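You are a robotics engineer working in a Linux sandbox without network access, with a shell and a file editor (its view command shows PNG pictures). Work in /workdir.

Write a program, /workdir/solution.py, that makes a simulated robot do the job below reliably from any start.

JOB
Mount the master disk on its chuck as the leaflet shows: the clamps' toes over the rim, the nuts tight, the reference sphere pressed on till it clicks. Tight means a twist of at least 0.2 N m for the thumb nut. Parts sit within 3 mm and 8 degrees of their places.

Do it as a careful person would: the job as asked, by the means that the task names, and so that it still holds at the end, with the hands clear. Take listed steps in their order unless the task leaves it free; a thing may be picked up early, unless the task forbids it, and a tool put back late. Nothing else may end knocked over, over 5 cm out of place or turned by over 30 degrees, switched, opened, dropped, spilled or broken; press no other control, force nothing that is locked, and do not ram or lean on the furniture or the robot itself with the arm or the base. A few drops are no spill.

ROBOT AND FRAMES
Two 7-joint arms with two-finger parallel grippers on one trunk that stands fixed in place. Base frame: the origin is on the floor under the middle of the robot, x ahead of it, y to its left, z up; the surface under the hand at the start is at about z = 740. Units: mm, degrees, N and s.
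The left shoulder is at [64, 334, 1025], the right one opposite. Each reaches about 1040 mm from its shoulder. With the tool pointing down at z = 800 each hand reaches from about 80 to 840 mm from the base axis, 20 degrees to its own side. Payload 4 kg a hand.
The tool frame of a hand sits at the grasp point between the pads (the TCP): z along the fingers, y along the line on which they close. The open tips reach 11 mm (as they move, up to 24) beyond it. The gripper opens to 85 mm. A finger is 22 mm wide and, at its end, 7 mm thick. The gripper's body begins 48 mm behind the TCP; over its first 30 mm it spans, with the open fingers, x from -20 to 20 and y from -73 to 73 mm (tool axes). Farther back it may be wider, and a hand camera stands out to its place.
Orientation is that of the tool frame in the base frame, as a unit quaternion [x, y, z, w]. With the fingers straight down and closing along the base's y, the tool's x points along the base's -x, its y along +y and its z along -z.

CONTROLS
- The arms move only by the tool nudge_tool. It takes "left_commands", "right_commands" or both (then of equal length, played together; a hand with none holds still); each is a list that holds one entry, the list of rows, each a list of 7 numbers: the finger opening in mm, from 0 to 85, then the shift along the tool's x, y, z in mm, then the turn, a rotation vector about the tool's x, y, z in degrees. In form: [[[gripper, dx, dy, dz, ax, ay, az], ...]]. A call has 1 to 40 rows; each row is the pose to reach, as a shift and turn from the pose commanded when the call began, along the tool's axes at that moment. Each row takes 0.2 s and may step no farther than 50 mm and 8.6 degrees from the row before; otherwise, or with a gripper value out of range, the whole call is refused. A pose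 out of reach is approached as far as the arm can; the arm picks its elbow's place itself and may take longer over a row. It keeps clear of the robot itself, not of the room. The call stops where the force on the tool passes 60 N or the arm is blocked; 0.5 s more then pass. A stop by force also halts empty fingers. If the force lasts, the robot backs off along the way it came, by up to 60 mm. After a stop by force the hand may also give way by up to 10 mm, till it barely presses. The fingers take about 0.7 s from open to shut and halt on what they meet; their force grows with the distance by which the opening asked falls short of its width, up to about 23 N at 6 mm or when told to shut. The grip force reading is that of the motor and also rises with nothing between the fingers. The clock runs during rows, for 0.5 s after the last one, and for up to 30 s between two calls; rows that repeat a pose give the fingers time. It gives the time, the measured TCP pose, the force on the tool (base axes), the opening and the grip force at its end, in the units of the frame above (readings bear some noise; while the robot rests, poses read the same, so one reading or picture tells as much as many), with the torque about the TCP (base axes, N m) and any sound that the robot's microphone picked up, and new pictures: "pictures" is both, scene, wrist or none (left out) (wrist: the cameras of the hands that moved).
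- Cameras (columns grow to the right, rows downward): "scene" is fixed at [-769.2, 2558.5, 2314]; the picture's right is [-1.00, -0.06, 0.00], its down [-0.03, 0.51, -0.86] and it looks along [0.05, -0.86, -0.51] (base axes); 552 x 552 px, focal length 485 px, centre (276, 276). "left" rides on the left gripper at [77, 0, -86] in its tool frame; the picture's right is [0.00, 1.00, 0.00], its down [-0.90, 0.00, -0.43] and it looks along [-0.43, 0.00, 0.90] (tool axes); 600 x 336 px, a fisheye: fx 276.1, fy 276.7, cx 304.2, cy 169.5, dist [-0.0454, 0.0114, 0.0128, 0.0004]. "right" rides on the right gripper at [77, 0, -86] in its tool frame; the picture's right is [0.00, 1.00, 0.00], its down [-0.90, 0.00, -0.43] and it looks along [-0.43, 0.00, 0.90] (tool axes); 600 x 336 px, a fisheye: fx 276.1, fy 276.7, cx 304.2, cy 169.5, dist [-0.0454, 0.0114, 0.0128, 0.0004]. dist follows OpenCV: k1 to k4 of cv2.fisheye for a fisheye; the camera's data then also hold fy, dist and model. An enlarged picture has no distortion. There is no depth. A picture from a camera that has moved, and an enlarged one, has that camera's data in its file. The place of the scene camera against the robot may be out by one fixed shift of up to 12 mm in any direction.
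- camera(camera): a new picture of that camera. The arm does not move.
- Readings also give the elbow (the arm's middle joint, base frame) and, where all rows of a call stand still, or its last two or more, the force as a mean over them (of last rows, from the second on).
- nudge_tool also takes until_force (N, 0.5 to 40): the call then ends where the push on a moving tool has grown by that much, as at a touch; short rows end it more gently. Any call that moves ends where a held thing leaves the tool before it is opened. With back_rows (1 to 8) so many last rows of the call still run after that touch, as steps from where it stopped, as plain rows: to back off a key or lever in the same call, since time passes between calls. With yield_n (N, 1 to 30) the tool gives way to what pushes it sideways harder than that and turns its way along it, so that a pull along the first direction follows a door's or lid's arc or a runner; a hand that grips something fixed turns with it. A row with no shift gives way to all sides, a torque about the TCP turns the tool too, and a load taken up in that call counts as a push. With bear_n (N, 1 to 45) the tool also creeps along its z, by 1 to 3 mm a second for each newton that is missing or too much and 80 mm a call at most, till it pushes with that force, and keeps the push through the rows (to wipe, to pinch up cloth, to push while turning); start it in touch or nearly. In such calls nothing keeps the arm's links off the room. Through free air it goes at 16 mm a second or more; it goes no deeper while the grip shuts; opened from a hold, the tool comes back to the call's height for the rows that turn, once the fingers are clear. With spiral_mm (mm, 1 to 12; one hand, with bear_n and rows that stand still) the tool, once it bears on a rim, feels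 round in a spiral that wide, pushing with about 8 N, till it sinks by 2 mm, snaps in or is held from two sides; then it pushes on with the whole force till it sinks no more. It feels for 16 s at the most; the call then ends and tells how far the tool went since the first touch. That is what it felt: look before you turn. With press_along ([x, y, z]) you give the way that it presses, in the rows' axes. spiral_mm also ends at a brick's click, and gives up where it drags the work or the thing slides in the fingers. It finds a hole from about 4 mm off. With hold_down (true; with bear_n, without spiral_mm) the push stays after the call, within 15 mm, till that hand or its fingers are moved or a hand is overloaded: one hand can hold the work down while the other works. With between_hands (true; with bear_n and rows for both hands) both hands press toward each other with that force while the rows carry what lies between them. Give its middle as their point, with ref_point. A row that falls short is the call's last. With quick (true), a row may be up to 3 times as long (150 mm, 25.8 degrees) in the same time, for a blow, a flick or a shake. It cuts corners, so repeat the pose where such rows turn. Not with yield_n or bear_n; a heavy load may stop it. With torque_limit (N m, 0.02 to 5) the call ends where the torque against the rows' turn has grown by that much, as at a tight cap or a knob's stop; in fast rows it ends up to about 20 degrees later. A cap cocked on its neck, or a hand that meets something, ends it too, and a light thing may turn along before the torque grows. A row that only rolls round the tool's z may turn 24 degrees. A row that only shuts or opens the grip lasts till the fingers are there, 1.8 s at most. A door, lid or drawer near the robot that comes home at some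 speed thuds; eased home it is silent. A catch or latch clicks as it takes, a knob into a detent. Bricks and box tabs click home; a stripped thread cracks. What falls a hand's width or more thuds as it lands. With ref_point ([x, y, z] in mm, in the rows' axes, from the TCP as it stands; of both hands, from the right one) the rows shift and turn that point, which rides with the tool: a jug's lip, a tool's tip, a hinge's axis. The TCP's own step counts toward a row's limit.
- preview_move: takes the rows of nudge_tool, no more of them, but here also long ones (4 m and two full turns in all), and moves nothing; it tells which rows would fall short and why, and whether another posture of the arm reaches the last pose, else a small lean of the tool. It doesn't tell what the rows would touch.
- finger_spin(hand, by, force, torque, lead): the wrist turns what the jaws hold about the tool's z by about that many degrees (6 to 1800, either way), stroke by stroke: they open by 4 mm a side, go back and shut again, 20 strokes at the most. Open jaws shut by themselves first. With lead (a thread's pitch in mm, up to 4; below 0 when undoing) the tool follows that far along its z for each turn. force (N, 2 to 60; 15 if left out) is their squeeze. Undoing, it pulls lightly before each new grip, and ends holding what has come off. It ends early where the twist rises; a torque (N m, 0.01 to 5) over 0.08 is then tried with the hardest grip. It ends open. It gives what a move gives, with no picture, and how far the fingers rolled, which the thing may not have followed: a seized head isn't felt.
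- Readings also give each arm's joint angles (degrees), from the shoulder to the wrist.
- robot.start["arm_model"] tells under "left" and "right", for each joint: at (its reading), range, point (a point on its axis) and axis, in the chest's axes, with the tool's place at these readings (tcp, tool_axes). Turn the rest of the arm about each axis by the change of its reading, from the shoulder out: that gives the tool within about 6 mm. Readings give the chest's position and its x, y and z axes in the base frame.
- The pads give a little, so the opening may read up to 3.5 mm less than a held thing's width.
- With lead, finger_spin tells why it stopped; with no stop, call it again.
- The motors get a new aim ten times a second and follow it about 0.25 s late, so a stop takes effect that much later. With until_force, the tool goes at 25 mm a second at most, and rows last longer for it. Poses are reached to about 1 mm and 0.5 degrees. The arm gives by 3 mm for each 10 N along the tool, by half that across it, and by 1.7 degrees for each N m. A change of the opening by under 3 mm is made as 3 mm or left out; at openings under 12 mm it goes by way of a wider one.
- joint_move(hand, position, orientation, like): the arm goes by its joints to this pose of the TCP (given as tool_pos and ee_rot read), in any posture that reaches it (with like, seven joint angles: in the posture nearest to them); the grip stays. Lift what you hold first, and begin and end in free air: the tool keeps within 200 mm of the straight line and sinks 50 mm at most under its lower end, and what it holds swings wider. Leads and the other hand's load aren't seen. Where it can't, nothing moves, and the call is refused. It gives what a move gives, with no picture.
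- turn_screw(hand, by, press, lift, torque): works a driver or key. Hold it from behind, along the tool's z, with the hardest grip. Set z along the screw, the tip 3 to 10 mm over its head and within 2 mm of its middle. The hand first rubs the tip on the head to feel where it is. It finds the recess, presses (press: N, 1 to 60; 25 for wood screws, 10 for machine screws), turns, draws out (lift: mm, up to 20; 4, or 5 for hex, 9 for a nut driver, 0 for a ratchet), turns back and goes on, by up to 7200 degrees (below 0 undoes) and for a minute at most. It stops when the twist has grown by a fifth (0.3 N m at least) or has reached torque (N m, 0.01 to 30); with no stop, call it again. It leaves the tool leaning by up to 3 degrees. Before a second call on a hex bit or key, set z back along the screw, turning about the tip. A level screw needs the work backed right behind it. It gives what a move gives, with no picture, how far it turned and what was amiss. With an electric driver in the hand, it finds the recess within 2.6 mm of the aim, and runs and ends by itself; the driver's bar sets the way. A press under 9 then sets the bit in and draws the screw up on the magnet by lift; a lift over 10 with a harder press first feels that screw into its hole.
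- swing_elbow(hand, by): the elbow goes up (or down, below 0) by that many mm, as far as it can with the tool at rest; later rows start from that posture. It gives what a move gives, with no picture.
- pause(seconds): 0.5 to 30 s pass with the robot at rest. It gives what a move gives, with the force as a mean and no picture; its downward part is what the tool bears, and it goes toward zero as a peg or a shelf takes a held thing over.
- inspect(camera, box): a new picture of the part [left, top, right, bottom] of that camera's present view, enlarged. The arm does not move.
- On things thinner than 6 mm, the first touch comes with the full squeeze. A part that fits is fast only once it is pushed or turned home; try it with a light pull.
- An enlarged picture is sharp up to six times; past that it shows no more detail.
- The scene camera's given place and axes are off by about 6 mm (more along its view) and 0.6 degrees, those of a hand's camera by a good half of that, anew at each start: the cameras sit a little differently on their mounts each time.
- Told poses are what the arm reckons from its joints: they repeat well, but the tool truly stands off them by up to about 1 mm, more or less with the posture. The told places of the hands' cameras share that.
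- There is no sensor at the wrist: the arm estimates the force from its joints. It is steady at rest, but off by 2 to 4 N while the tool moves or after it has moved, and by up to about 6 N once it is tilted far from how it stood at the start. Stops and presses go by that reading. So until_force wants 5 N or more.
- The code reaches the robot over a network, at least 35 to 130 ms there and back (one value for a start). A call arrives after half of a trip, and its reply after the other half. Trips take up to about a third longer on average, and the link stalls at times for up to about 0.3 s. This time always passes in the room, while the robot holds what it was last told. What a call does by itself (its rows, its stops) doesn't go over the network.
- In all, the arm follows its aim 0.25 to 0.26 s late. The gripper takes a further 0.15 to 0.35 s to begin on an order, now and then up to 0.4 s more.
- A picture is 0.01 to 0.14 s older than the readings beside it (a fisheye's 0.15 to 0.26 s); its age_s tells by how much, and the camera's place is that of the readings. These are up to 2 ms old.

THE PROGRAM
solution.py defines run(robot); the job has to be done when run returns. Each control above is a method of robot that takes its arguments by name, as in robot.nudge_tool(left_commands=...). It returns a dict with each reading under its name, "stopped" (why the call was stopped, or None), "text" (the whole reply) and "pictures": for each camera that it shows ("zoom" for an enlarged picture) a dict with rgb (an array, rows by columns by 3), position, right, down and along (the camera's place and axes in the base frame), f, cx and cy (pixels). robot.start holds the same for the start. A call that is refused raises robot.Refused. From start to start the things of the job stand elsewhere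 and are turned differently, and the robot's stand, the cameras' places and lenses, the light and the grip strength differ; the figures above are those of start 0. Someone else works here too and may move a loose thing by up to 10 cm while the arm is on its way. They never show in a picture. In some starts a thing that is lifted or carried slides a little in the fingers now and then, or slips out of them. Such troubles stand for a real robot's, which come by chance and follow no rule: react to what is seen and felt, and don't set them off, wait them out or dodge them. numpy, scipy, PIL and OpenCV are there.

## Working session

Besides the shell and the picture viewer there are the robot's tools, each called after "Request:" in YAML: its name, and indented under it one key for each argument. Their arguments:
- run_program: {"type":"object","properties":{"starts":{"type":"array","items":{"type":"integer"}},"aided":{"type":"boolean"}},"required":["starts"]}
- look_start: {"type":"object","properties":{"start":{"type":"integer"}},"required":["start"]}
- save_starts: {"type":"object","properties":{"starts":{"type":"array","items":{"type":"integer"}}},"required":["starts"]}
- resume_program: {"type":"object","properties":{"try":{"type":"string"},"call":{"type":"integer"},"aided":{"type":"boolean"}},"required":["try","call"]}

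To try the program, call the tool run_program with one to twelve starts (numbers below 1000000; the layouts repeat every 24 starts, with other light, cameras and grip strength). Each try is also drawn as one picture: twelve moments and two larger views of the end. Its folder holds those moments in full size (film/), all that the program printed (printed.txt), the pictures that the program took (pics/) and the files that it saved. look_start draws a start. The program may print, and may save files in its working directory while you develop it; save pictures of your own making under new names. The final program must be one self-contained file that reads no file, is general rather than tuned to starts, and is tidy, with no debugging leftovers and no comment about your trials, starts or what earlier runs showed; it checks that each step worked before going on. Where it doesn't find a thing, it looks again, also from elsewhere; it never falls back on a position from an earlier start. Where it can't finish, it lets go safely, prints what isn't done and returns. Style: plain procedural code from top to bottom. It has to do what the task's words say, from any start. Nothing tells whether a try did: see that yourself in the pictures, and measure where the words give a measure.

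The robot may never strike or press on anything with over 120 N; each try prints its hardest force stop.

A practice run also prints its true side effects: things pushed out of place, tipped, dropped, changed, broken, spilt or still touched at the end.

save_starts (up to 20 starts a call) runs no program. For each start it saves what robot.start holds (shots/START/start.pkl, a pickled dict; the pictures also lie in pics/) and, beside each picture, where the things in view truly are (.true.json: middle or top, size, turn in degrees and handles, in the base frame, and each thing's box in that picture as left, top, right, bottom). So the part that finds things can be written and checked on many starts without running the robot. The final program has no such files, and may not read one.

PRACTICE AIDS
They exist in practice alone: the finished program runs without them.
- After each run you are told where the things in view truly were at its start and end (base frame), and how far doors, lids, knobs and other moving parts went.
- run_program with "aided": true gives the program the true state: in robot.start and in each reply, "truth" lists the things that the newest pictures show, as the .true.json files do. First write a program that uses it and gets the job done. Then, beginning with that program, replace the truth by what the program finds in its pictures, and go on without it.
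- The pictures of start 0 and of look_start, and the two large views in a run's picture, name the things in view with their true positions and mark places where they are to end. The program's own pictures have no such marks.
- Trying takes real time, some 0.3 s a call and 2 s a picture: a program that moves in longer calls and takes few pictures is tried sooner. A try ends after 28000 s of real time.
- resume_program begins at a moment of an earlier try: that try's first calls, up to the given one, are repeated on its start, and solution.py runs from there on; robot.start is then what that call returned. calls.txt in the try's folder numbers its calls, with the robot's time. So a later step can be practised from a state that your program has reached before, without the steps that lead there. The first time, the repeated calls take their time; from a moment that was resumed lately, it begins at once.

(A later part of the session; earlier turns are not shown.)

```bash
cd /workdir; cat src/a_*.py src/b_*.py
```

```text
"""Mounts the master disk on its chuck in the leaflet's order: three rests on the pins, the disk on
the rests, three toe clamps on the studs, three thumb nuts, and the reference sphere on the hub.

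The right hand does the work. Parts are found by their colour in a survey of the bench, and measured
by fitting the edges of their shapes to enlarged pictures. Poses are 4 x 4 matrices in the base
frame; a part's origin is the middle of its bore at its foot. Units: mm, degrees, N.
"""
from functools import lru_cache
from itertools import product

import cv2
import numpy as np
from scipy.spatial import ConvexHull, KDTree
from scipy.spatial.transform import Rotation

BENCH = 740.0                            # nominal height of the bench
SHOULDER = np.array([60.0, -333.0, 1025.0])
WRIST = 310.0                            # from the TCP back to the middle of the wrist
REACH = (265.0, 718.0)                   # comfortable distances of the wrist from the shoulder
AREA = (250, 930, -860, -50)             # x and y limits of the search
CELL = 2.0                               # side of a cell of the survey maps
WORK_BOX = [164, 20, 444, 300]           # the part of the hand's picture that holds grip and goal
PLATE_BOX = [154, 0, 454, 290]           # the part of it that holds the whole plate
TIGHT, FIRM, LEAST = 0.3, 0.45, 0.21     # a nut's twist in N m: to stand, at most, and if the fingers slip first
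STROKE = 112.0                           # one turning stroke on a nut
THREAD = 2160.0                          # a nut's way down its stud: six turns of 1 mm
inv = np.linalg.inv


class Setback(Exception):
    """A step didn't work."""


# ---------------------------------------------------------------- geometry

def frame(xyz=(0, 0, 0), turn=(0, 0, 0)):
    pose = np.eye(4)
    pose[:3, :3] = Rotation.from_rotvec(turn, degrees=True).as_matrix()
    pose[:3, 3] = xyz
    return pose


def spin(angle):
    return frame(turn=(0, 0, angle))


def apply(pose, points):
    return np.asarray(points, float) @ pose[:3, :3].T + pose[:3, 3]


def turn_of(pose):
    return Rotation.from_matrix(pose[:3, :3]).as_rotvec(degrees=True)


def heading(vector):
    return np.degrees(np.arctan2(vector[1], vector[0]))


def lean(pose):
    """Angle between a pose's z axis and the vertical."""
    return np.degrees(np.arccos(np.clip(pose[2, 2], -1, 1)))


def at(pose, xyz):
    """The same orientation at another place."""
    out = pose.copy()
    out[:3, 3] = xyz
    return out


def raised(pose, by):
    return frame((0, 0, by)) @ pose


def downward(xyz, yaw, pitch=0.0):
    """Tool pose with the fingers down. At yaw 0 the camera is on the robot's side; a positive pitch
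    lowers the camera's side."""
    return frame(xyz, (0, 0, yaw)) @ frame(turn=(0, 180 - pitch, 0))


# ---------------------------------------------------------------- shapes

def ring(radius, z, n=32):
    a = np.arange(n) * 2 * np.pi / n
    radius *= 1 + (np.pi / n) ** 2 / 3
    return np.c_[radius * np.cos(a), radius * np.sin(a), np.full(n, float(z))]


def turned(*profile, n=32):
    return np.vstack([ring(radius, z, n) for radius, z in profile])


def prism(section, half_width):
    return np.array([(x, y, z) for x, z in section for y in (-half_width, half_width)], float)


def block(xs, ys, zs):
    return np.array([(x, y, z) for x in xs for y in ys for z in zs], float)


def shape(solids, marks=(), step=1.0):
    """A shape made of convex solids (their corner points) and of flat outlines that are dark inside.
    Each edge sample holds: point, direction, both faces' normals, is a crease, is a mark, weight."""
    samples, planes = [], []

    def add_edge(a, b, normal_1, normal_2, crease, mark):
        length = np.linalg.norm(b - a)
        count = max(1, round(length / step))
        for t in (np.arange(count) + 0.5) / count:
            samples.append([*(a + t * (b - a)), *((b - a) / length), *normal_1, *normal_2,
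                            crease, mark, min(1, length / count / step)])

    for corners in solids:
        hull = ConvexHull(corners)
        planes.append(np.unique(hull.equations.round(5), axis=0))
        normals = hull.equations[:, :3]
        for i, (facet, neighbours) in enumerate(zip(hull.simplices, hull.neighbors)):
            for k, j in enumerate(neighbours):
                cosine = normals[i] @ normals[j]
                if j > i and cosine < 0.99999:
                    add_edge(*corners[np.delete(facet, k)], normals[i], normals[j], cosine < 0.85, False)
    for outline in marks:
        for a, b in zip(outline, np.roll(outline, -1, 0)):
            add_edge(a, b, *[(0, 0, 1 if a[2] > 0 else -1)] * 2, True, True)
    return {"edges": np.array(samples), "planes": planes, "solids": solids, "corners": np.vstack(solids)}


PINS = [spin(60 + 120 * k) @ frame((65.5, 0, 15)) for k in range(3)]
STUDS = [spin(120 * k) @ frame((81, 0, 15)) for k in range(3)]
DISK_SEAT = frame((0, 0, 29))
# The leaflet's steps: each part with its seat in the plate's frame.
STEPS = [*(("rest", pin) for pin in PINS), ("disk", DISK_SEAT), *(("clamp", stud) for stud in STUDS),
         *(("nut", raised(stud, 27)) for stud in STUDS), ("sphere", frame((0, 0, 56)))]


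def plate_shape(mounted=()):
    """The chuck plate, as one shape with what is mounted on it."""
    solids = [turned((100, 0), (99.1, 15), n=64)]
    solids += [apply(seat, solid) for kind, seat in mounted for solid in SHAPES[kind]["solids"]]
    rail = ((10.4, 0), (10.4, 2.5), (11.7, 5), (14.4, 5), (14.4, 0))
    for pin, stud in zip(PINS, STUDS):
        solids.append(apply(pin, turned((3.95, 0), (3.95, 7.5), (2.65, 9), n=16)))
        solids.append(apply(stud, turned((2.95, 0), (2.95, 34), (1.95, 35), n=16)))
        for side in (1, -1):
            solids.append(apply(stud, [(x, side * y, z) for x in (-9, 9) for y, z in rail]))
    grooves = [ring(r + 0.55 * side, 15.3, 60)[::side] for r in (19.95, 39.9) for side in (1, -1)]
    return shape(solids, grooves, step=1.5)


def finger_tips_shape():
    """The ends of the open fingers in the tool frame: only their outline as the hand's camera sees it."""
    corner = [(6 + 5 * np.cos(a), 7.2 + 5 * np.sin(a)) for a in np.radians(np.linspace(0, 90, 5))] + [(11, -12)]
    tips = shape([np.array([(flip * x, side * y, z) for x, z in corner for flip in (1, -1) for y in (42.75, 49.35)])
                  for side in (1, -1)], step=0.7)
    x, y, z = tips["edges"][:, :3].T
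    return dict(tips, edges=tips["edges"][(z > -11.9) & ((x < 3) | (z > 7.3)) & ((x < 8.5) | (abs(y) > 42.8))])


def ball(radius, z):
    return turned(*[(radius * np.cos(a), z + radius * np.sin(a)) for a in np.radians(range(-80, 81, 16))], n=20)


SHAPES = {
    "fingers": finger_tips_shape(),
    "leaflet": shape([prism([(0, 0), (1, 0), (141, 265), (142, 265)], 210)], step=6),
    "plate": plate_shape(),
    "rest": shape([turned((10.7, 0), (10.85, 14)), turned((4.85, 14), (4.85, 16.6), (2.1, 24), n=20)]),
    "disk": shape([turned((60, 0), (60, 4.4), (59.7, 5), n=64), turned((14.9, 5), (14.9, 25.8), (14, 27)),
                   turned((3.9, 27), (3.9, 33), (2.85, 35), n=20)]),
    "clamp": shape([prism([(-10.9, 0), (10.9, 0), (10.9, 26.8), (-10.9, 26.8)], 9.75),
                    prism([(-10.9, 19), (-27.7, 19), (-27.7, 22), (-22.8, 26.8), (-10.9, 26.8)], 8)],
                   [ring(3.55, 26.8, 20), ring(3.55, 0, 20)[::-1]]),
    "nut": shape([turned((12.8, 5.2), (12.45, 15)), turned((8, 0), (8, 5.2), n=24)],
                 [ring(3.2, 15, 20), ring(3.2, 0, 20)[::-1]]),
    "sphere": shape([turned((10.75, 0), (10.8, 14), (3.8, 19.2)), turned((3.9, 19), (3.9, 30), n=20), ball(7.9, 30)]),
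}

# For each part: width in the grip, heights over its foot of the finger tips and of the middle of its hold,
# and how far over its seat its foot meets the pin, stud or cones.
PARTS = {
    "rest": {"width": 22, "tips": 3.0, "hold": 7, "entry": 9},
    "disk": {"width": 30, "tips": 8.5, "hold": 16, "entry": 10},
    "clamp": {"width": 20, "tips": 8.5, "hold": 18, "entry": 35},
    "nut": {"width": 26, "tips": 4.0, "hold": 10, "entry": 8},
    "sphere": {"width": 22, "tips": 5.5, "hold": 7, "entry": 8},
}


def resting(kind, turn):
    """A part's pose with this orientation, lying on the plane z = 0 with its hold over the origin."""
    turn = at(turn, 0)
    return at(turn, (*-turn[:2, 2] * PARTS[kind]["hold"], -apply(turn, SHAPES[kind]["corners"])[:, 2].min()))


def hold_point(kind, pose):
    return apply(pose, (0, 0, PARTS[kind]["hold"]))


def near_outline(kind, pose, spots, margin):
    """Which spots lie under a part, or within a margin of it."""
    sides = ConvexHull(apply(pose, SHAPES[kind]["corners"])[:, :2]).equations
    return (spots @ sides[:, :2].T + sides[:, 2]).max(-1) < margin


def finger_reach(gap):
    """How far the finger tips stand out beyond the TCP."""
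    return 24.3 - 13.3 * (gap / 85) ** 2


@lru_cache
def fingers_shape(gap):
    tip, y = finger_reach(gap), gap / 2
    pad = block((-11.5, 11.5), (y - 0.3, y + 7.3), (tip - 38, tip + 1))
    back = block((-10, 10), (y + 7, y + 13), (tip - 45, tip - 6))
    links = np.vstack([block((-14, 14), (y, y + 31), (tip - 41,)), block((-20, 20), (8, 71), (-75, -95))])
    return shape([solid * (1, side, 1) for solid in (pad, back, links) for side in (1, -1)], step=50)


HAND = shape([block((-20, 20), (-43, 43), (-100, -48)), turned((38, -98), (38, -300), n=12),
              block((-56, -20), (-18, 18), (-127, -82)), block((30, 82), (-48, 48), (-177, -128)),
              prism([(38, -125), (38, -112), (65, -88), (87, -78), (103, -110), (80, -125)], 17)], step=50)


# ---------------------------------------------------------------- measuring in pictures
# A view is a picture's data, with "tool" (the tool's pose), "eye" (the camera's pose) and "covers"
# (shapes and poses of what hides other things in it).

def project(view, points):
    x, y, z = np.moveaxis((points - view["eye"][:3, 3]) @ view["eye"][:3, :3], -1, 0)
    if view.get("model") == "fisheye":
        r = np.hypot(x, y)
        angle = np.arctan2(r, z)
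        scale = angle * np.polyval([*view["dist"][::-1], 1], angle ** 2) / np.maximum(r, 1e-9)
    else:
        scale = 1 / np.maximum(z, 1e-3)
    return np.stack([view["cx"] + view["f"] * x * scale,
                     view["cy"] + view.get("fy", view["f"]) * y * scale], -1) - 0.5


def sample(image, pixels):
    pixels = np.clip(pixels, -9, 9999).astype(np.float32)
    return cv2.remap(image, pixels[..., 0], pixels[..., 1], cv2.INTER_LINEAR, borderMode=cv2.BORDER_REPLICATE)


def hidden(points, eye, thing):
    """Which points the thing's solids hide from the eye (all in the thing's frame)."""
    out = np.zeros(len(points), bool)
    for planes in thing["planes"]:
        start = points @ planes[:, :3].T + planes[:, 3] + 0.12
        slope = (eye - points) @ planes[:, :3].T
        t = -start / np.where(abs(slope) < 1e-9, 1e-9, slope)
        out |= np.where(slope < 0, t, 0).max(1).clip(0) < np.where(slope >= 0, t, 1).min(1).clip(None, 1)
    return out


def visible_edges(view, thing, pose, covers=()):
    """The edge samples that show in the view, with their pixels and their normals in the picture."""
    edges, eye = thing["edges"], view["eye"][:3, 3]
    own_eye = apply(inv(pose), eye)
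    front_1 = ((own_eye - edges[:, :3]) * edges[:, 6:9]).sum(1) > 0
    front_2 = ((own_eye - edges[:, :3]) * edges[:, 9:12]).sum(1) > 0
    edges = edges[(front_1 != front_2) | (front_1 & (edges[:, 12] > 0))]
    pixels = project(view, apply(pose, edges[:, :3]))
    edges = edges[((pixels > 5) & (pixels < np.array(view["rgb"].shape[1::-1]) - 6)).all(1)]
    for cover, place in [(thing, pose), *view["covers"], *covers]:
        edges = edges[~hidden(apply(inv(place) @ pose, edges[:, :3]), apply(inv(place), eye), cover)]
    pixels = project(view, apply(pose, edges[:, :3]))
    along = project(view, apply(pose, edges[:, :3] + 0.1 * edges[:, 3:6])) - pixels
    along /= np.linalg.norm(along, axis=1, keepdims=True) + 1e-12
    return edges, pixels, np.c_[-along[:, 1], along[:, 0]]


def tones(view, blur):
    """The picture blurred, on a scale on which dark and bright edges count alike."""
    key = ("tones", blur)
    if key not in view:
        rgb = view["rgb"].astype(np.float32)
        view[key] = np.sqrt(cv2.GaussianBlur(rgb * (130 / max(np.percentile(rgb, 70), 40)), (0, 0), blur) + 8)
    return view[key]


def match_edges(view, thing, pose, reach, covers=()):
    """Seeks the picture's edge across each visible edge sample, within reach pixels.
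    Gives the samples' points, the pixels found, the normals, the weights and the weights' possible sum."""
    edges, pixels, normals = visible_edges(view, thing, pose, covers)
    if len(edges) == 0:
        return edges[:, :3], pixels, normals, np.zeros(0), 0.0
    steps = np.arange(-reach - 2, reach + 2.01, 0.5)
    across = pixels[:, None] + steps[:, None] * normals[:, None]
    along = normals[:, None, ::-1] * (-1, 1)
    profile = np.mean([sample(tones(view, 0.8), across + k * along) for k in range(-2, 3)], 0)
    slope = profile[:, 4:] - profile[:, :-4]
    strength = np.where(edges[:, 13:14] > 0, 1.7 * slope.mean(2).clip(0), np.linalg.norm(slope, axis=2))
    peaks = (strength[:, 1:-1] >= strength[:, :-2]) & (strength[:, 1:-1] > strength[:, 2:])
    best = (peaks * np.sqrt(strength[:, 1:-1]) * np.exp(-0.5 * (steps[3:-3] / reach) ** 2)).argmax(1)
    before, top, after = (strength[np.arange(len(best)), best + k] for k in range(3))
    offset = steps[best + 3] + 0.25 * ((before - after) / np.minimum(before - 2 * top + after, -1e-9)).clip(-1, 1)
    weights = peaks.any(1) * edges[:, 14] * ((top - 0.2) / 0.5).clip(0, 1)
    return edges[:, :3], pixels + offset[:, None] * normals, normals, weights, edges[:, 14].sum()


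def misfit(view, pose, matches):
    points, pixels, normals = matches[:3]
    return ((project(view, apply(pose, points)) - pixels) * normals).sum(1)


def adjust(errors, weights, x, spread, scale):
    """Robust least squares on errors(x), with a prior of the given spread about x = 0."""
    error = errors(x)
    slopes = np.array([(errors(x + 1e-3 * e) - error) / 1e-3 for e in np.eye(len(x))]).T
    prior, step = np.diag(1 / np.square(spread)), np.zeros(len(x))
    for _ in range(5):
        left = error + slopes @ step
        w = weights / (1 + (left / scale) ** 2) ** 2 / (4 * scale) ** 2
        step -= np.linalg.solve(slopes.T @ (slopes * w[:, None]) + prior, slopes.T @ (w * left) + prior @ (x + step))
    return x + step


def refine(views, thing, guess, spread, covers=(), axes=np.eye(3), reaches=(8, 5, 3, 2, 2)):
    """Fits a shape's pose to the views. spread tells how far it may shift along and turn about the axes.
    Gives the pose and its support: the share of its visible edges that the pictures bear out."""
    def pose(x):
        return at(frame(turn=axes @ x[3:]) @ guess, guess[:3, 3] + axes @ x[:3])

    def errors(x):
        return np.concatenate([misfit(view, pose(x), found) for view, found in zip(views, matches)])

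    x = np.zeros(6)
    for reach in reaches:
        matches = [match_edges(view, thing, pose(x), reach, covers) for view in views]
        if min(found[4] for found in matches) < 20:
            return guess, 0.0
        weights = np.concatenate([found[3] for found in matches])
        x = adjust(errors, weights, x, spread, 0.35 * reach)
    return pose(x), float(weights @ (abs(errors(x)) < 1.2) / sum(found[4] for found in matches))


def edge_field(view, blur):
    """Strength and direction of the picture's edges, in a form that can be summed along an outline."""
    key = ("edges", blur)
    if key not in view:
        dy, dx = np.gradient(tones(view, blur) * (2.5 * blur), axis=(0, 1))
        field = np.dstack([(dx * dx - dy * dy).sum(2), 4 * (dx * dy).sum(2)])
        view[key] = field / ((dx * dx + dy * dy).sum(2) + 1.0)[..., None]
    return view[key]


def search(views, thing, guesses, spans, step, covers=(), axes=np.eye(3)):
    """Slides each guessed pose within spans along the axes; gives each one's best place, the best first."""
    shifts = np.array(list(product(*[np.arange(-span, span + 0.01, step) for span in spans]))) @ axes.T
    pixel = np.linalg.norm(guesses[0][:3, 3] - views[0]["eye"][:3, 3]) / views[0]["f"]
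    blur, found = round(max(1.0, 0.45 * step / pixel), 1), []
    for guess in guesses:
        scores = np.zeros(len(shifts))
        for view in views:
            edges, _, normals = visible_edges(view, thing, guess, covers)
            if len(edges) >= 10:
                some = slice(None, None, 1 + len(edges) // 500)
                (nx, ny), weights = normals[some].T, edges[some, 14]
                field = sample(edge_field(view, blur), project(view, apply(guess, edges[some, :3]) + shifts[:, None]))
                agreement = field[..., 0] * (nx * nx - ny * ny) + field[..., 1] * nx * ny
                scores += agreement @ weights / np.sqrt(weights.sum() * len(weights))
        found.append((scores.max(), frame(shifts[scores.argmax()]) @ guess))
    return [pose for _, pose in sorted(found, key=lambda entry: -entry[0])]


def best_fit(views, thing, guesses, spread, **options):
    return max((refine(views, thing, guess, spread, **options) for guess in guesses), key=lambda fit: fit[1])
```

```bash
cd /workdir; cat src/c_*.py src/d_*.py
```

```text
# ---------------------------------------------------------------- the arm
# The state s holds the robot, its last reply, the camera's mount and what is known of the parts.

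def call(s, control, **arguments):
    try:
        s["reply"] = getattr(s["robot"], control)(**arguments)
    except s["robot"].Refused as refusal:
        raise Setback(f"a call was refused: {refusal}") from refusal
    s["heard"] += s["reply"].get("heard") or ""
    return s["reply"]


def tool_pose(s, hand="right"):
    reply = s["reply"]
    return frame(reply[hand + "_tool_pos"], Rotation.from_quat(reply[hand + "_ee_rot"]).as_rotvec(degrees=True))


def opening(s):
    return s["reply"]["right_finger_gap"]


def bearing(point):
    return heading(np.asarray(point)[:2] - SHOULDER[:2])


def overreach(tool):
    """How far a tool pose takes the wrist out of its comfortable reach."""
    distance = np.linalg.norm(apply(tool, (0, 0, -WRIST)) - SHOULDER)
    return max(0, REACH[0] - distance, distance - REACH[1])


def yaw_of(pose, near=None):
    """A tool pose's yaw, counted on through the wrist's range: within half a turn of the middle of that."""
    near = bearing(pose[:3, 3]) + 175 if near is None else near
    return near + (heading(pose[:3, 1]) - 90 - near + 180) % 360 - 180


def present_yaw(s):
    pose = tool_pose(s)
    return yaw_of(pose, bearing(pose[:3, 3]) + 180 + s["reply"]["right_joint angles"][6])


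def has_arrived(s, goal, distance, angle):
    off = inv(goal) @ tool_pose(s)
    return np.linalg.norm(off[:3, 3]) < distance and np.linalg.norm(turn_of(off)) < angle


def follow(s, path, **options):
    """Moves the tool from where it is through these poses. Gives the reason of a stop, or None."""
    origin = tool_pose(s)
    for first in range(0, len(path), 20):
        if not has_arrived(s, origin, 12, 8):
            return None
        steps = [inv(origin) @ pose for pose in path[first:first + 20]]
        rows = [[s["gap"], *step[:3, 3].tolist(), *turn_of(step).tolist()] for step in steps]
        stopped = call(s, "nudge_tool", right_commands=[rows], **options)["stopped"]
        if stopped:
            return stopped
        origin = origin @ steps[-1]
    return None


def course(pose, near):
    """A tool pose as position, lean (a rotation vector) and yaw, the latter within half a turn of near."""
    axis = np.cross((0, 0, -1), pose[:3, 2])
    tilt = axis / max(np.linalg.norm(axis), 1e-9) * (180 - lean(pose))
    return np.r_[pose[:3, 3], tilt, yaw_of(frame(turn=-tilt) @ pose, near)]


def move(s, goal, step=35.0, yaw=None, **options):
    """Moves the tool in a straight line, in rows of at most step mm. Without a yaw it turns the short way."""
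    start = course(tool_pose(s), present_yaw(s))
    change = course(goal, start[6] if yaw is None else yaw) - start
    count = np.ceil(max(1, np.linalg.norm(change[:3]) / step, (np.linalg.norm(change[3:6]) + abs(change[6])) / 7.5))
    stations = [start + change * k / count for k in np.arange(1, count + 1)]
    return follow(s, [frame(x[:3], x[3:6]) @ downward((0, 0, 0), x[6]) for x in stations], **options)


def go(s, goal, **options):
    """A move through free air, which has to arrive."""
    stopped = move(s, goal, **options)
    if not stopped and not has_arrived(s, goal, 3, 2):
        stopped = move(s, goal, **options)
    if stopped or not has_arrived(s, goal, 6, 4):
        raise Setback(f"a move didn't arrive: {stopped or 'out of reach'}")


def settle(s, goal):
    """Goes to a pose, and corrects what friction in the joints leaves of the move. Small moves overshoot."""
    go(s, goal, step=10)
    for _ in range(2):
        pose = tool_pose(s)
        if np.linalg.norm((goal - pose)[:2, 3]) > 0.5:
            go(s, at(goal, 0.6 * pose[:3, 3] + 0.4 * goal[:3, 3]))


def lower(s, goal, force):
    """Lowers the tool toward a pose with at most this force, up to three times. Gives the height that is left."""
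    for _ in range(3):
        pose = tool_pose(s)
        move(s, raised(goal, -3), step=max(1.5, (pose - goal)[2, 3] / 15), until_force=force)
        left = (tool_pose(s) - goal)[2, 3]
        if left < 2:
            break
    return left


def set_gap(s, gap):
    s["gap"] = float(gap)
    call(s, "nudge_tool", right_commands=[[[s["gap"], 0, 0, 0, 0, 0, 0]] * 3])


def lowest_point(s, pose):
    """Height of the lowest point of the fingers and what they hold, with the tool at this pose."""
    reach = finger_reach(opening(s))
    heights = apply(pose, [(-11, 0, reach), (11, 0, reach)])[:, 2]
    if s["held"]:
        heights = np.r_[heights, apply(pose @ s["grip"], SHAPES[s["held"]]["corners"])[:, 2]]
    return heights.min()


def above(s, pose):
    """The pose, lifted till the tool passes over everything on the bench."""
    return raised(pose, max(0, s["bench"] + s["clear"] - lowest_point(s, pose)))


def rise(s):
    pose = tool_pose(s)
    if above(s, pose)[2, 3] > pose[2, 3] + 3:
        go(s, above(s, pose), step=12)


def travel(s, goal):
    """Goes to a pose over the things on the bench. Near the leaflet the hand only moves straight in
    and out, and the wrist turns at a distance from it."""
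    rise(s)
    start, end, yaw = tool_pose(s), above(s, goal), yaw_of(goal)
    limit = np.inf if s["leaflet"] is None else s["leaflet"][0, 3] - 30
    if np.linalg.norm((end - start)[:2, 3]) > 25 or abs(yaw - present_yaw(s)) > 10:
        if start[0, 3] > limit:
            go(s, at(start, (limit, *start[1:3, 3])))
        if end[0, 3] > limit:
            go(s, at(end, (limit, *end[1:3, 3])), yaw=yaw)
    go(s, end, yaw=yaw)
    if end[2, 3] > goal[2, 3]:
        go(s, goal, step=15)


def look(s, box=WORK_BOX):
    """A view from the resting hand: enlarged, or the whole picture without a box."""
    call(s, "pause", seconds=0.5)
    robot, tool = s["robot"], tool_pose(s)
    picture = robot.inspect(camera="right", box=box)["pictures"]["zoom"] if box else \
        robot.camera(camera="right")["pictures"]["right"]
    return dict(picture, tool=tool, eye=tool @ s["mount"], bare=s["bare"],
                covers=[(fingers_shape(round(opening(s))), tool)])


def viewpoint(s, point, distance, yaw, pitch=0.0):
    """Tool pose that has the point in the upper part of the picture, clear of the fingers."""
    pose = downward((0, 0, 0), yaw, pitch)
    eye = pose @ s["mount"] @ frame(turn=(13, 0, 0))
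    return at(pose, point - distance * eye[:3, 2] - eye[:3, 3])


# ---------------------------------------------------------------- finding the things

def survey(s, shift=0.0):
    """Takes whole pictures of the bench from six places."""
    set_gap(s, 85)
    s["survey"] = []
    for x, y, pitch in ((390, -600, 0), (540, -600, 5), (660, -600, 18),
                        (660, -330, 18), (540, -330, 5), (410, -330, 0)):
        place = (x, y + shift, BENCH + 310)
        travel(s, downward(place, bearing(place) + 20, pitch))
        view = look(s, None)
        height, width = view["rgb"].shape[:2]
        view["bare"] = s["bare"] = np.median(view["rgb"][:height // 2, width // 5:-width // 5], (0, 1))
        s["survey"].append(view)
    s["fresh"] = True


def colours(view):
    """How much each pixel has each part's colour, and how much it differs from the bare bench (0 to 1)."""
    rgb = cv2.GaussianBlur(view["rgb"].astype(np.float32), (0, 0), 0.8)
    logs = np.log(rgb / view["bare"] + 0.1)
    red, blue, light = logs[..., 0] - logs[..., 1], logs[..., 2] - logs[..., 1], logs.max(2)
    glare = ((rgb[..., :2].min(2) - 235) / 10).clip(0, 1)
    gold = np.maximum(((-blue - 0.12) / 0.2).clip(0, 1) * ((0.6 - red) / 0.2).clip(0, 1), glare)
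    maps = {"plate": ((blue - red - 0.02) / 0.08).clip(0, 1) * ((light + 0.6) / 0.2).clip(0, 1),
            "rest": ((-light - 0.25) / 0.35).clip(0, 1) * ((0.9 - abs(blue - red)) / 0.3).clip(0, 1),
            "disk": gold, "nut": gold,
            "clamp": ((blue - red - 0.55) / 0.35).clip(0, 1),
            "sphere": ((red - 0.3) / 0.3).clip(0, 1)}
    rough = np.linalg.norm(np.gradient(logs, axis=(0, 1)), axis=0).max(2)
    maps["clutter"] = np.max([*maps.values(), ((rough - 0.04) / 0.06).clip(0, 1)], 0)
    return {name: values.astype(np.float32) for name, values in maps.items()}


def cells():
    """The bench points that the maps' cells stand for."""
    return np.stack(np.meshgrid(np.arange(AREA[0], AREA[1], CELL), np.arange(AREA[2], AREA[3], CELL), indexing="ij"), -1)


def bench_maps(s, height):
    """Maps of the colours at a height. A cell counts only as far as all pictures agree on it,
    which leaves out the drawings on the leaflet."""
    points = np.dstack([cells(), np.full(cells().shape[:2], height)])
    maps, seen = {}, 0
    for view in s["survey"]:
        view["eye"] = view["tool"] @ s["mount"]
        pixels = project(view, points)
        shown = (pixels[..., 1] > 1) & (pixels[..., 1] < view["cy"] + 20) & \
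            (np.linalg.norm(pixels - (view["cx"], view["cy"]), axis=2) < 0.98 * view["f"])
        seen = seen + shown
        for name, values in colours(view).items():
            maps[name] = np.minimum(maps.get(name, 1), np.where(shown, sample(values, pixels), 1))
    return {name: (values * (seen >= 2)).astype(np.float32) for name, values in maps.items()}


def candidates(s, kind):
    """Places where the survey shows a free-standing blot of the part's colour and size, the likeliest first."""
    def mean_over(values, inner, outer):
        radius = np.hypot(*np.mgrid[-outer:outer + 1:CELL, -outer:outer + 1:CELL])
        kernel = ((radius >= inner) & (radius <= outer)).astype(np.float32)
        return cv2.filter2D(values, -1, kernel / kernel.sum(), borderType=cv2.BORDER_CONSTANT)

    core, halo = {"plate": (96, 110), "disk": (58, 66), "clamp": (10, 26), "nut": (10, 20)}.get(kind, (8, 18))
    around = (s["maps"][kind] + s["maps"]["clutter" if kind == "rest" else kind]) / 2
    fill = mean_over(s["maps"][kind], 0, core) - mean_over(around, halo, halo + 10)
    grid, places = cells(), []
    while fill.max() > 0.25 and len(places) < 8:
        places.append(grid[np.unravel_index(fill.argmax(), fill.shape)])
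        fill[np.linalg.norm(grid - places[-1], axis=2) < halo + 6] = 0
    return places


def surface(s, spots):
    """Height of what a loose part lies on at these spots: the bench, the plate or the mounted disk."""
    radius = np.linalg.norm(spots - s["plate"][:2, 3], axis=-1)
    return s["bench"] + 15 * (radius < 100) + 19 * (radius < 60) * any(kind == "disk" for kind, _ in s["mounted"])


def wipe(s, where, spare=None):
    for name, values in s["maps"].items():
        if name != spare:
            values[where] = 0


def map_loose_things(s, sought=None):
    """Makes the maps of what lies on the bench. On the plate they show only the colour of a sought part."""
    s["maps"] = bench_maps(s, surface(s, cells()) + 10)
    wipe(s, np.linalg.norm(cells() - s["plate"][:2, 3], axis=2) < 108, spare=sought)
    for kind, seat in s["mounted"]:
        if kind == sought or (kind, sought) == ("disk", "nut"):
            wipe(s, near_outline(kind, s["plate"] @ seat, cells(), 4), spare="clutter")
    if s["leaflet"] is not None:
        x, y = np.moveaxis((cells() - s["leaflet"][:2, 3]) @ s["leaflet"][:2, :2], -1, 0)
        wipe(s, (x > -8) & (abs(y) < 215))


def find_leaflet(s):
    """The pose of the leaflet, which leans back behind the plate, or None."""
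    x, y = s["plate"][:2, 3]
    guesses = [frame((x + dx, y + dy, s["bench"])) for dx in (140, 220) for dy in range(-240, 241, 80)]
    fits = []
    for view in s["survey"][2:4]:
        view["eye"] = view["tool"] @ s["mount"]
        fits.append(best_fit([view], SHAPES["leaflet"], search([view], SHAPES["leaflet"], guesses, (42, 42, 0), 3)[:4], (8, 8, 0.1, 0.1, 0.3, 3)))
    pose, support = max(fits, key=lambda fit: fit[1])
    return pose if support > 0.55 else None


def see_plate(s, centre, turn, distance, pitch):
    """Looks at the plate near a rough centre. Gives the view, the plate's pose and its support.
    A bare plate looks alike in three turns."""
    point, plate = np.r_[centre, s["bench"] + 15], plate_shape(s["mounted"])
    travel(s, viewpoint(s, point, distance, bearing(point) + turn, pitch))
    view = look(s, PLATE_BOX)
    heights = range(-16, 17, 4) if s["plate"] is None else [0]
    guesses = search([view], plate, [frame((*centre, s["bench"] + dz)) for dz in heights], (30, 30, 0), 2.5)
    pose, _ = best_fit([view], plate, guesses[:2], (9, 9, 9, 0.5, 0.5, 0.01), reaches=(10, 6, 4, 2))
    turns = np.arange(0, 360 if s["mounted"] else 120, 1.5)
    guesses = search([view], plate, [pose @ spin(turn) for turn in turns], (0, 0, 0), 1.5)
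    return view, *best_fit([view], plate, guesses[:2], (3, 3, 3, 0.5, 0.5, 2), reaches=(4, 3, 2, 2))


def match_fingers(view):
    """The edges of the open fingers in a view, or None where they don't stand out."""
    view, axes = dict(view, covers=[]), view["eye"][:3, :3]
    guesses = [frame(depth * axes[:, 2]) @ view["tool"] for depth in range(-18, 19, 3)]
    pose, support = best_fit([view], SHAPES["fingers"], search([view], SHAPES["fingers"], guesses, (15, 15, 0), 0.8, axes=axes)[:3],
                             (4, 4, 4, 0.3, 0.3, 0.3))
    return match_edges(view, SHAPES["fingers"], pose, 2) if support > 0.8 else None


def calibrate(s, centre):
    """Looks at the plate from all round, and solves for its pose and the camera's true mount, from
    the plate and the finger tips together. Gives False where there is no plate."""
    sights, fingers = [], []
    for turn, distance, pitch in ((25, 240, 20), (115, 280, 0), (205, 240, 0), (295, 250, 0)):
        view, pose, support = see_plate(s, centre, turn, distance, pitch)
        if support > 0.6:
            sights.append((view, pose, match_edges(view, SHAPES["plate"], pose, 2)))
            centre = pose[:2, 3]
        elif not sights:
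            return False
        matches = match_fingers(view)
        if matches:
            fingers.append((view, matches))
    if len(sights) < 3 or not fingers:
        return False
    first = frame((*centre, BENCH), (0, 0, heading(sights[0][1][:3, 0])))
    likes = [spin(120 * round(heading((inv(first) @ pose)[:3, 0]) / 120)) for _, pose, _ in sights]

    def unpack(x):
        mount, *arm_errors = [frame(part[:3], part[3:]) for part in x[4:].reshape(-1, 6)]
        return frame(x[:3]) @ first @ spin(x[3]), mount @ s["mount"], arm_errors

    def errors(x):
        plate, mount, arm_errors = unpack(x)
        return np.concatenate([misfit(dict(view, eye=view["tool"] @ off @ mount), plate @ like, matches)
                               for (view, _, matches), like, off in zip(sights, likes, arm_errors)] +
                              [misfit(dict(view, eye=mount), np.eye(4), matches) for view, matches in fingers])

    spread = np.r_[9, 9, 9, 3, 5, 5, 5, 0.6, 0.6, 0.6, np.tile([0.25] * 3 + [0.08] * 3, len(sights))]
    x, weights = np.zeros(len(spread)), np.concatenate([entry[-1][3] for entry in sights + fingers])
    for scale in (30, 10, 3, 1, 0.6, 0.6):
        x = adjust(errors, weights, x, spread, scale)
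    if np.median(abs(errors(x))) > 0.7:
        return False
    s["plate"], s["mount"], _ = unpack(x)
    s["bench"] = s["plate"][2, 3]
    return True


def begin(robot):
    """The state at the start, with the camera's mount as it is told."""
    s = {"robot": robot, "reply": robot.start, "gap": 85.0, "bench": BENCH, "plate": None, "leaflet": None,
         "clear": 74.0, "held": None, "grip": None, "lie": None, "mounted": [], "heard": "", "bare": None,
         "bumps": []}
    told = robot.start["pictures"]["right"]
    axes = Rotation.from_matrix(np.c_[told["right"], told["down"], told["along"]])
    s["mount"] = inv(tool_pose(s)) @ frame(told["position"], axes.as_rotvec(degrees=True))
    return s


def park_left_hand(s):
    pose = tool_pose(s, "left")
    shift = apply(inv(pose), (420, 260, BENCH + 330))
    rows = [[85.0, *(shift * k / 12).tolist(), 0, 0, 0] for k in range(1, 13)]
    call(s, "nudge_tool", left_commands=[rows])


def find_plate(s):
    for shift in (0, 60):
        survey(s, shift)
        s["maps"] = bench_maps(s, BENCH + 15)
        for centre in candidates(s, "plate")[:3]:
            if calibrate(s, centre):
                s["leaflet"] = find_leaflet(s)
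                map_loose_things(s)
                s["there at first"] = s["maps"]["clutter"] > 0.5
                return
    raise Setback("the chuck plate isn't to be seen")


def look_again(s, kind, shift=0.0):
    """Surveys the bench afresh for a part, and follows the plate if that has been shifted."""
    survey(s, shift)
    s["maps"] = bench_maps(s, s["bench"] + 15)
    for centre in [*candidates(s, "plate")[:1], s["plate"][:2, 3]]:
        _, pose, support = see_plate(s, centre, 25, 240, 20)
        if support > 0.5:
            turn = (heading((inv(s["plate"]) @ pose)[:3, 0]) + 60) % 120 - 60
            if np.linalg.norm((pose - s["plate"])[:2, 3]) > 1.5 or abs(turn) > 1:
                s["plate"] = frame((*pose[:2, 3], s["bench"]), (0, 0, heading(pose[:3, 0])))
            break
    map_loose_things(s, kind)
    set_gap(s, 50)
```

```bash
cd /workdir; cat src/e_*.py
```

```text
# ---------------------------------------------------------------- picking up
# A loose part's pose is its place, a frame on the surface under its hold, times its lie in that.

def mounted_shapes(s):
    return [(SHAPES[kind], s["plate"] @ seat) for kind, seat in s["mounted"]]


def chuck_shapes(s):
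    return [(SHAPES["plate"], s["plate"]), *mounted_shapes(s)]


def leaflet_points(s):
    if s["leaflet"] is None:
        return np.zeros((0, 3))
    return apply(s["leaflet"], [(0.53 * z, y, z) for z in range(0, 266, 5) for y in range(-210, 211, 6)])


def obstacles(s, kind=None, pose=None):
    """Points on everything that the hand must not touch, but for the part that it is to take."""
    spots = cells()[s["maps"]["clutter"] > 0.5]
    if kind:
        spots = spots[~near_outline(kind, pose, spots, 7)]
    points = [np.c_[spots, np.full(len(spots), s["bench"] + height)] for height in (8, 27)]
    points += [apply(place, thing["edges"][::3, :3]) for thing, place in chuck_shapes(s)]
    return np.vstack([*points, leaflet_points(s), *s["bumps"]])


def clearance(tool, gap, points):
    """How far the hand at this pose stays from the points."""
    local = apply(inv(tool), points)
    local = local[np.linalg.norm(local[:, :2], axis=1) < 125]
    return min((local @ planes[:, :3].T + planes[:, 3]).max(1).min(initial=50)
               for planes in fingers_shape(round(gap))["planes"] + HAND["planes"])


def rating(tool, gap, points):
    """Rates a tool pose by its clearance, and by how well the arm and the wrist reach it. 0 is the best."""
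    turn, room = yaw_of(tool) - bearing(tool[:3, 3]), clearance(tool, gap, points)
    return min(room - 8, 0) + 4 * min(room - 1, 0) - 1.5 * max(overreach(tool), overreach(raised(tool, 65))) - \
        3 * (not 15 < turn < 335) - 0.004 * abs(turn - 50)


def place_and_lie(kind, pose):
    """Splits a loose part's pose. A part that isn't upright has its top toward the place's x."""
    if lean(pose) < (35 if kind == "disk" else 4):
        return pose, np.eye(4)
    if lean(pose) < 170:
        turn = heading(pose[:3, 2])
    else:
        turn = heading(-pose[:3, 0]) if kind == "clamp" else bearing(pose[:3, 3]) - 90
    lie = resting(kind, spin(-turn) @ pose)
    return pose @ inv(lie), lie


def span(kind, lie, yaw):
    """Where the fingers meet a part with the tool at this yaw: the middle, the width, and a penalty
    unless they meet it at its sides."""
    axis = spin(yaw)[:3, 1] @ lie[:3, :3]
    if abs(axis[1]) > 0.99 if kind == "clamp" else abs(axis[2]) < 0.1:
        return np.zeros(3), PARTS[kind]["width"], 0
    along = apply(lie, SHAPES[kind]["corners"]) @ spin(yaw)[:3, 1]
    return spin(yaw)[:3, 1] * (along.min() + along.max()) / 2, np.ptp(along), 4 if abs(axis).max() > 0.98 else 14


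def grasp(spot, yaw, pitch, width):
    """Tool pose that has the shut finger tips down to a spot. Leaning pads have their lower corner on it."""
    tool = downward((0, 0, 0), yaw, pitch)
    off_centre = np.clip(pitch / 5, -6, 6)
    height = 5 + (6 - abs(off_centre)) * abs(np.sin(np.radians(pitch)))
    return spot @ at(tool, (0, 0, height) - apply(tool, (off_centre, 0, finger_reach(width) - 5)))


def righting_grasp(kind, place, lie):
    """Tool pose that takes a lying part so that a swing of the wrist stands it up, or lays it down if it
    is upside down. Gives the part's lie after that swing, too."""
    swing = lean(lie) if lean(lie) < 105 else lean(lie) - 90
    pitch, after = min(45, swing / 2), resting(kind, frame(turn=(0, -swing, 0)) @ lie)
    pinch = hold_point(kind, np.eye(4))
    for pose, angle in ((lie, pitch), (after, swing - pitch)):
        pinch += pose[2, :3] * max(0, 7.7 + 6 * np.sin(np.radians(angle)) - apply(pose, pinch)[2])
    middle, width, _ = span(kind, lie, 180)
    tool = downward(apply(lie, pinch) + middle, 180, pitch)
    return place @ tool @ frame((0, 0, 5 - finger_reach(width))), after


def holding_pose(kind, grip, seat):
    """Tool pose that has a part on a seat. A round part is turned as suits the wrist."""
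    tool = seat @ inv(grip)
    if kind == "clamp":
        return tool
    turn = 180 + STROKE / 2 if kind == "nut" else 50
    return seat @ spin(bearing(seat[:3, 3]) + turn - yaw_of(tool)) @ inv(grip)


def seat_rating(s, kind, grip, seat):
    """Rates a grip by how well the hand can mount the part with it."""
    seat = s["plate"] @ seat
    tools = [holding_pose(kind, grip, seat)]
    if kind == "nut":
        tools.append(seat @ spin(-STROKE) @ inv(seat) @ tools[0])
    return min(rating(tool, 40, leaflet_points(s)) for tool in tools)


def plan_grasp(s, kind, pose, seat):
    """The best way to take a part. Its "lie" tells how the part has to be set down next, or is None if
    it can be mounted in this grip."""
    (place, lie), points, plans = place_and_lie(kind, pose), obstacles(s, kind, pose), []
    upright = lean(lie) < 1
    for yaw in range(0, 360, 15):
        middle, width, penalty = span(kind, lie, yaw)
        for pitch in (0, 10, -10, 18, -18, 28, -28, 40, -40, -50):
            for lift in (0, 6) if kind == "clamp" else (0,):
                tips = lift + (PARTS[kind]["tips"] if upright else 3)
                tool = grasp(place @ frame(middle + (0, 0, tips)), yaw, pitch, width)
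                if overreach(tool) > 25:
                    continue
                score = rating(tool, width + 10, points) - abs(pitch) / 6 - lift / 2 - penalty
                plans.append((score - 7, tool, width, lie))
                if upright and penalty == 0 and abs(pitch) < 20:
                    plans.append((score + seat_rating(s, kind, inv(tool) @ pose, seat), tool, width, None))
    (tool, after), (_, width, penalty) = righting_grasp(kind, place, lie), span(kind, lie, 180)
    if not upright and penalty < 10 and abs(yaw_of(tool) - bearing(place[:3, 3]) - 90) < 30 and place[0, 3] > 400:
        plans.append((rating(tool, width + 10, points), tool, width, after))
    if not plans:
        raise Setback(f"the {kind} is out of reach")
    return dict(zip(("score", "tool", "width", "lie"), max(plans, key=lambda plan: plan[0])), pose=pose)


def is_loose_part(s, view, kind, pose):
    """Whether a fitted shape has the part's colour, lies above the surface and isn't a mounted part."""
    body, corners = SHAPES[kind]["solids"][0], apply(pose, SHAPES[kind]["corners"])
    pixels = project(view, apply(pose, 0.6 * body + 0.4 * body.mean(0)))
    mounted = [hold_point(kind, s["plate"] @ seat) for other, seat in s["mounted"] if other == kind]
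    return sample(colours(view)[kind], pixels[None]).mean() > 0.3 and \
        corners[:, 2].min() > surface(s, corners[:, :2]).min() - 2.5 and \
        all(np.linalg.norm(hold_point(kind, pose) - point) > 14 for point in mounted)


def fit_nearby(s, view, kind, guesses):
    """Fits a loose part at the height and tilt of the guessed poses. The disk may also lean on its pad."""
    thing, covers = SHAPES[kind], chuck_shapes(s)
    spread, reaches = ((4, 4, 4, 6, 6, 0.01), (20, 14, 8, 5, 3, 2, 2)) if kind == "disk" else \
        ((4, 4, 0.4, 0.3, 0.3, 8), (6, 4, 3, 2, 2))
    guesses = search([view], thing, guesses, (15, 15, 0), 1.25, covers)
    pose, support = best_fit([view], thing, guesses[:3], spread, covers=covers, reaches=reaches)
    return pose, support if is_loose_part(s, view, kind, pose) else 0.0


def fit_any_way(s, views, kind, spot):
    """Fits a loose part near a spot in two views, however it lies."""
    thing, covers, fits = SHAPES[kind], chuck_shapes(s), []
    base = frame((*spot, surface(s, spot + ring(12, 0, 8)[:, :2]).max() + 5))
    sight = base[:3, 3] - views[0]["eye"][:3, 3]
    axes = np.c_[np.eye(3)[:, :2], sight / np.linalg.norm(sight)]
    for tilt in {"disk": np.arange(0, 36, 7), "clamp": np.arange(0, 181, 22.5)}.get(kind, np.arange(0, 181, 15)):
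        yaws = range(0, 360, 15 if kind == "clamp" or tilt % 180 else 360)
        rolls = range(0, 360, 45 if kind == "clamp" and tilt % 180 else 360)
        guesses = [base @ resting(kind, spin(yaw) @ frame(turn=(0, tilt, 0)) @ spin(roll))
                   for yaw, roll in product(yaws, rolls)]
        guesses = search(views[:1], thing, guesses, (20, 20, 0), 2.5, covers)[:len(guesses) // 12 + 3]
        for guess in search(views, thing, guesses, (2, 2, 30), 2, covers, axes)[:3]:
            fits.append(refine(views, thing, guess, (4, 4, 4, 9, 9, 9), covers, reaches=(12, 8, 5, 3, 2, 2)))
    fits.sort(key=lambda fit: -fit[1])
    return next((fit for fit in fits[:6] if is_loose_part(s, views[0], kind, fit[0])), (None, 0.0))


def hover(s, point, pitches=(0, 12, 24, 36, 45), turns=(50, 20, 90, 310)):
    """Points the hand at a point from above, leaning no more than it has to."""
    points, poses = leaflet_points(s), []
    for pitch, turn in product(pitches, turns):
        pose = downward(point, bearing(point) + turn, pitch)
        poses.append(pose @ frame((0, 0, (above(s, pose) - pose)[2, 3] / pose[2, 2])))
    travel(s, max(poses, key=lambda pose: min(clearance(pose, 50, points), 15) - overreach(pose)))


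def see_part(s, kind, spot):
    """The pose of a loose part near a spot, or None. One view will do for a part that plainly stands as
    usual. A thing that has been there from the first must be a very good likeness."""
    point = np.r_[spot, surface(s, spot)]
    hover(s, point + (0, 0, 10))
    view = look(s)
    for tilt in (0, 100) if kind == "sphere" else (0,):
        lie = raised(resting(kind, frame(turn=(0, tilt, 0))), 5 * (kind == "disk"))
        yaws = range(0, 360, 10 if tilt or kind == "clamp" else 360)
        pose, support = fit_nearby(s, view, kind, [frame(point, (0, 0, yaw)) @ lie for yaw in yaws])
        if support > 0.8:
            return pose
    nearby = point + np.array(list(product(range(-15, 16, 3), range(-15, 16, 3), [10])))
    if sample(colours(view)[kind], project(view, nearby)[None]).mean() < 0.12:
        return None
    hover(s, point + (0, 0, 10), (0, -12, -24, -36, -48), (180, 140, 220))
    pose, support = fit_any_way(s, [view, look(s)], kind, spot)
    if pose is None:
        return None
    old = s["there at first"][np.linalg.norm(cells() - hold_point(kind, pose)[:2], axis=2) < 12]
    return pose if support > (0.68 if old.size == 0 or old.mean() > 0.5 else 0.55) else None


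def wanted(s, kind):
    """How many parts of a kind are still to be mounted."""
    return [other for other, _ in STEPS[len(s["mounted"]):]].count(kind)


def likely_spots(s, kind):
    """Where to look for a part. One that has fallen on the plate comes first. A nut doesn't stand out
    on the disk, so all of that is searched when a nut is missing."""
    spots = candidates(s, kind)
    if kind == "nut" and s["fresh"] and len(spots) < wanted(s, kind):
        spots += list(apply(s["plate"], ring(38, 0, 8))[:, :2])
    return sorted(spots, key=lambda spot: surface(s, spot) == s["bench"])


def find_part(s, kind, seat, known):
    """Finds a loose part and plans its grasp, looking afresh where it isn't at the expected place."""
    for shift in (None, 40, -40):
        if shift is not None:
            look_again(s, kind, shift)
        plans = []
        for spot in known or likely_spots(s, kind):
            pose = see_part(s, kind, spot)
            if pose is not None:
                plans.append(plan_grasp(s, kind, pose, seat))
                if plans[-1]["score"] > (-22 if surface(s, spot) == s["bench"] else -40) or len(plans) == wanted(s, kind):
                    break
            elif not s["fresh"]:
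                break
        if plans:
            return max(plans, key=lambda plan: plan["score"])
        known = []
    raise Setback(f"no {kind} is to be seen")


def pick(s, kind, plan):
    """Takes a part as planned, after a last look from close by, and lifts it."""
    travel(s, above(s, plan["tool"]))
    pose, support = fit_nearby(s, look(s), kind, [plan["pose"]])
    if support < 0.5 or np.linalg.norm((inv(plan["pose"]) @ pose - np.eye(4))[:3] * (20, 20, 20, 1)) > 9:
        raise Setback(f"the {kind} isn't where it was")
    tool, (place, lie) = pose @ inv(plan["pose"]) @ plan["tool"], place_and_lie(kind, pose)
    set_gap(s, plan["width"] + 10)
    go(s, frame(place[:3, 2] * max(30, apply(lie, SHAPES[kind]["corners"])[:, 2].max())) @ tool, step=15)
    if lower(s, raised(tool, 3), 10) > 0:
        s["bumps"].append(apply(tool, block((-5, 5), np.array([-1, 1]) * (plan["width"] / 2 + 8), (15,))))
        raise Setback(f"the fingers met something above the {kind}")
    set_gap(s, 0)
    if opening(s) < 10 or (plan["lie"] is None and not -4.5 < opening(s) - plan["width"] < 2):
        set_gap(s, plan["width"] + 10)
        raise Setback(f"the fingers didn't close on the {kind}")
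    s["held"], s["grip"], s["lie"] = kind, inv(tool_pose(s)) @ pose, lie if plan["lie"] is None else plan["lie"]
    s["grip"][1, 3] = (inv(tool) @ pose)[1, 3]
    wipe(s, near_outline(kind, pose, cells(), 8))
    s["there at first"][near_outline(kind, pose, cells(), 8)] = False
    s["fresh"], s["bumps"] = False, []
    rise(s)


def free_place(s):
    """The place on the bench that leaves most room to set the held part down and to take it again."""
    kind, lie, points = s["held"], s["lie"], obstacles(s)
    spots = np.array([(x, y) for x in range(420, 641, 20) for y in range(-700, -199, 20)])
    spots = spots[surface(s, spots) == s["bench"]]
    room = KDTree(points[:, :2]).query(spots)[0] - (45 if kind == "disk" else 0)
    merits = np.minimum(room, 100) - np.linalg.norm(spots - (500, -560), axis=1) / 10
    any_turn = kind != "clamp" and lean(lie) < 1 and lean(s["grip"]) > 135
    options = []
    for i in np.argsort(-merits)[:30:3]:
        for turn in range(0, 360, 45) if any_turn else (-90, -75, -105):
            place = frame((*spots[i], s["bench"]), (0, 0, bearing(spots[i]) + turn))
            tools = [place @ lie @ inv(s["grip"])] + ([righting_grasp(kind, place, lie)[0]] if lean(lie) > 1 else [])
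            options.append((min(rating(tool, 60, points) for tool in tools) + merits[i] / 10, place))
    return max(options, key=lambda option: option[0])[1]


def let_go(s):
    s["held"] = None
    set_gap(s, opening(s) + 12)
    rise(s)


def set_down(s):
    """Sets the held part down at a free place, and gives that."""
    place = free_place(s)
    goal = place @ s["lie"] @ inv(s["grip"])
    travel(s, above(s, goal))
    if lower(s, raised(goal, 10), 12) > 5:
        s["bumps"].append(place[None, :3, 3])
        raise Setback(f"the place for the {s['held']} isn't free")
    lower(s, goal, 6)
    let_go(s)
    return place


def fetch(s, kind, seat):
    """Ends with a part in a grip that can mount it. A part that isn't upright, or that the hand
    reaches badly, is first moved to a free place and stood up there."""
    known = []
    for _ in range(8):
        set_gap(s, 50)
        plan = find_part(s, kind, seat, known)
        pick(s, kind, plan)
        if plan["lie"] is None:
            return
        known = [set_down(s)[:2, 3]]
    raise Setback(f"the {kind} can't be taken upright")
```

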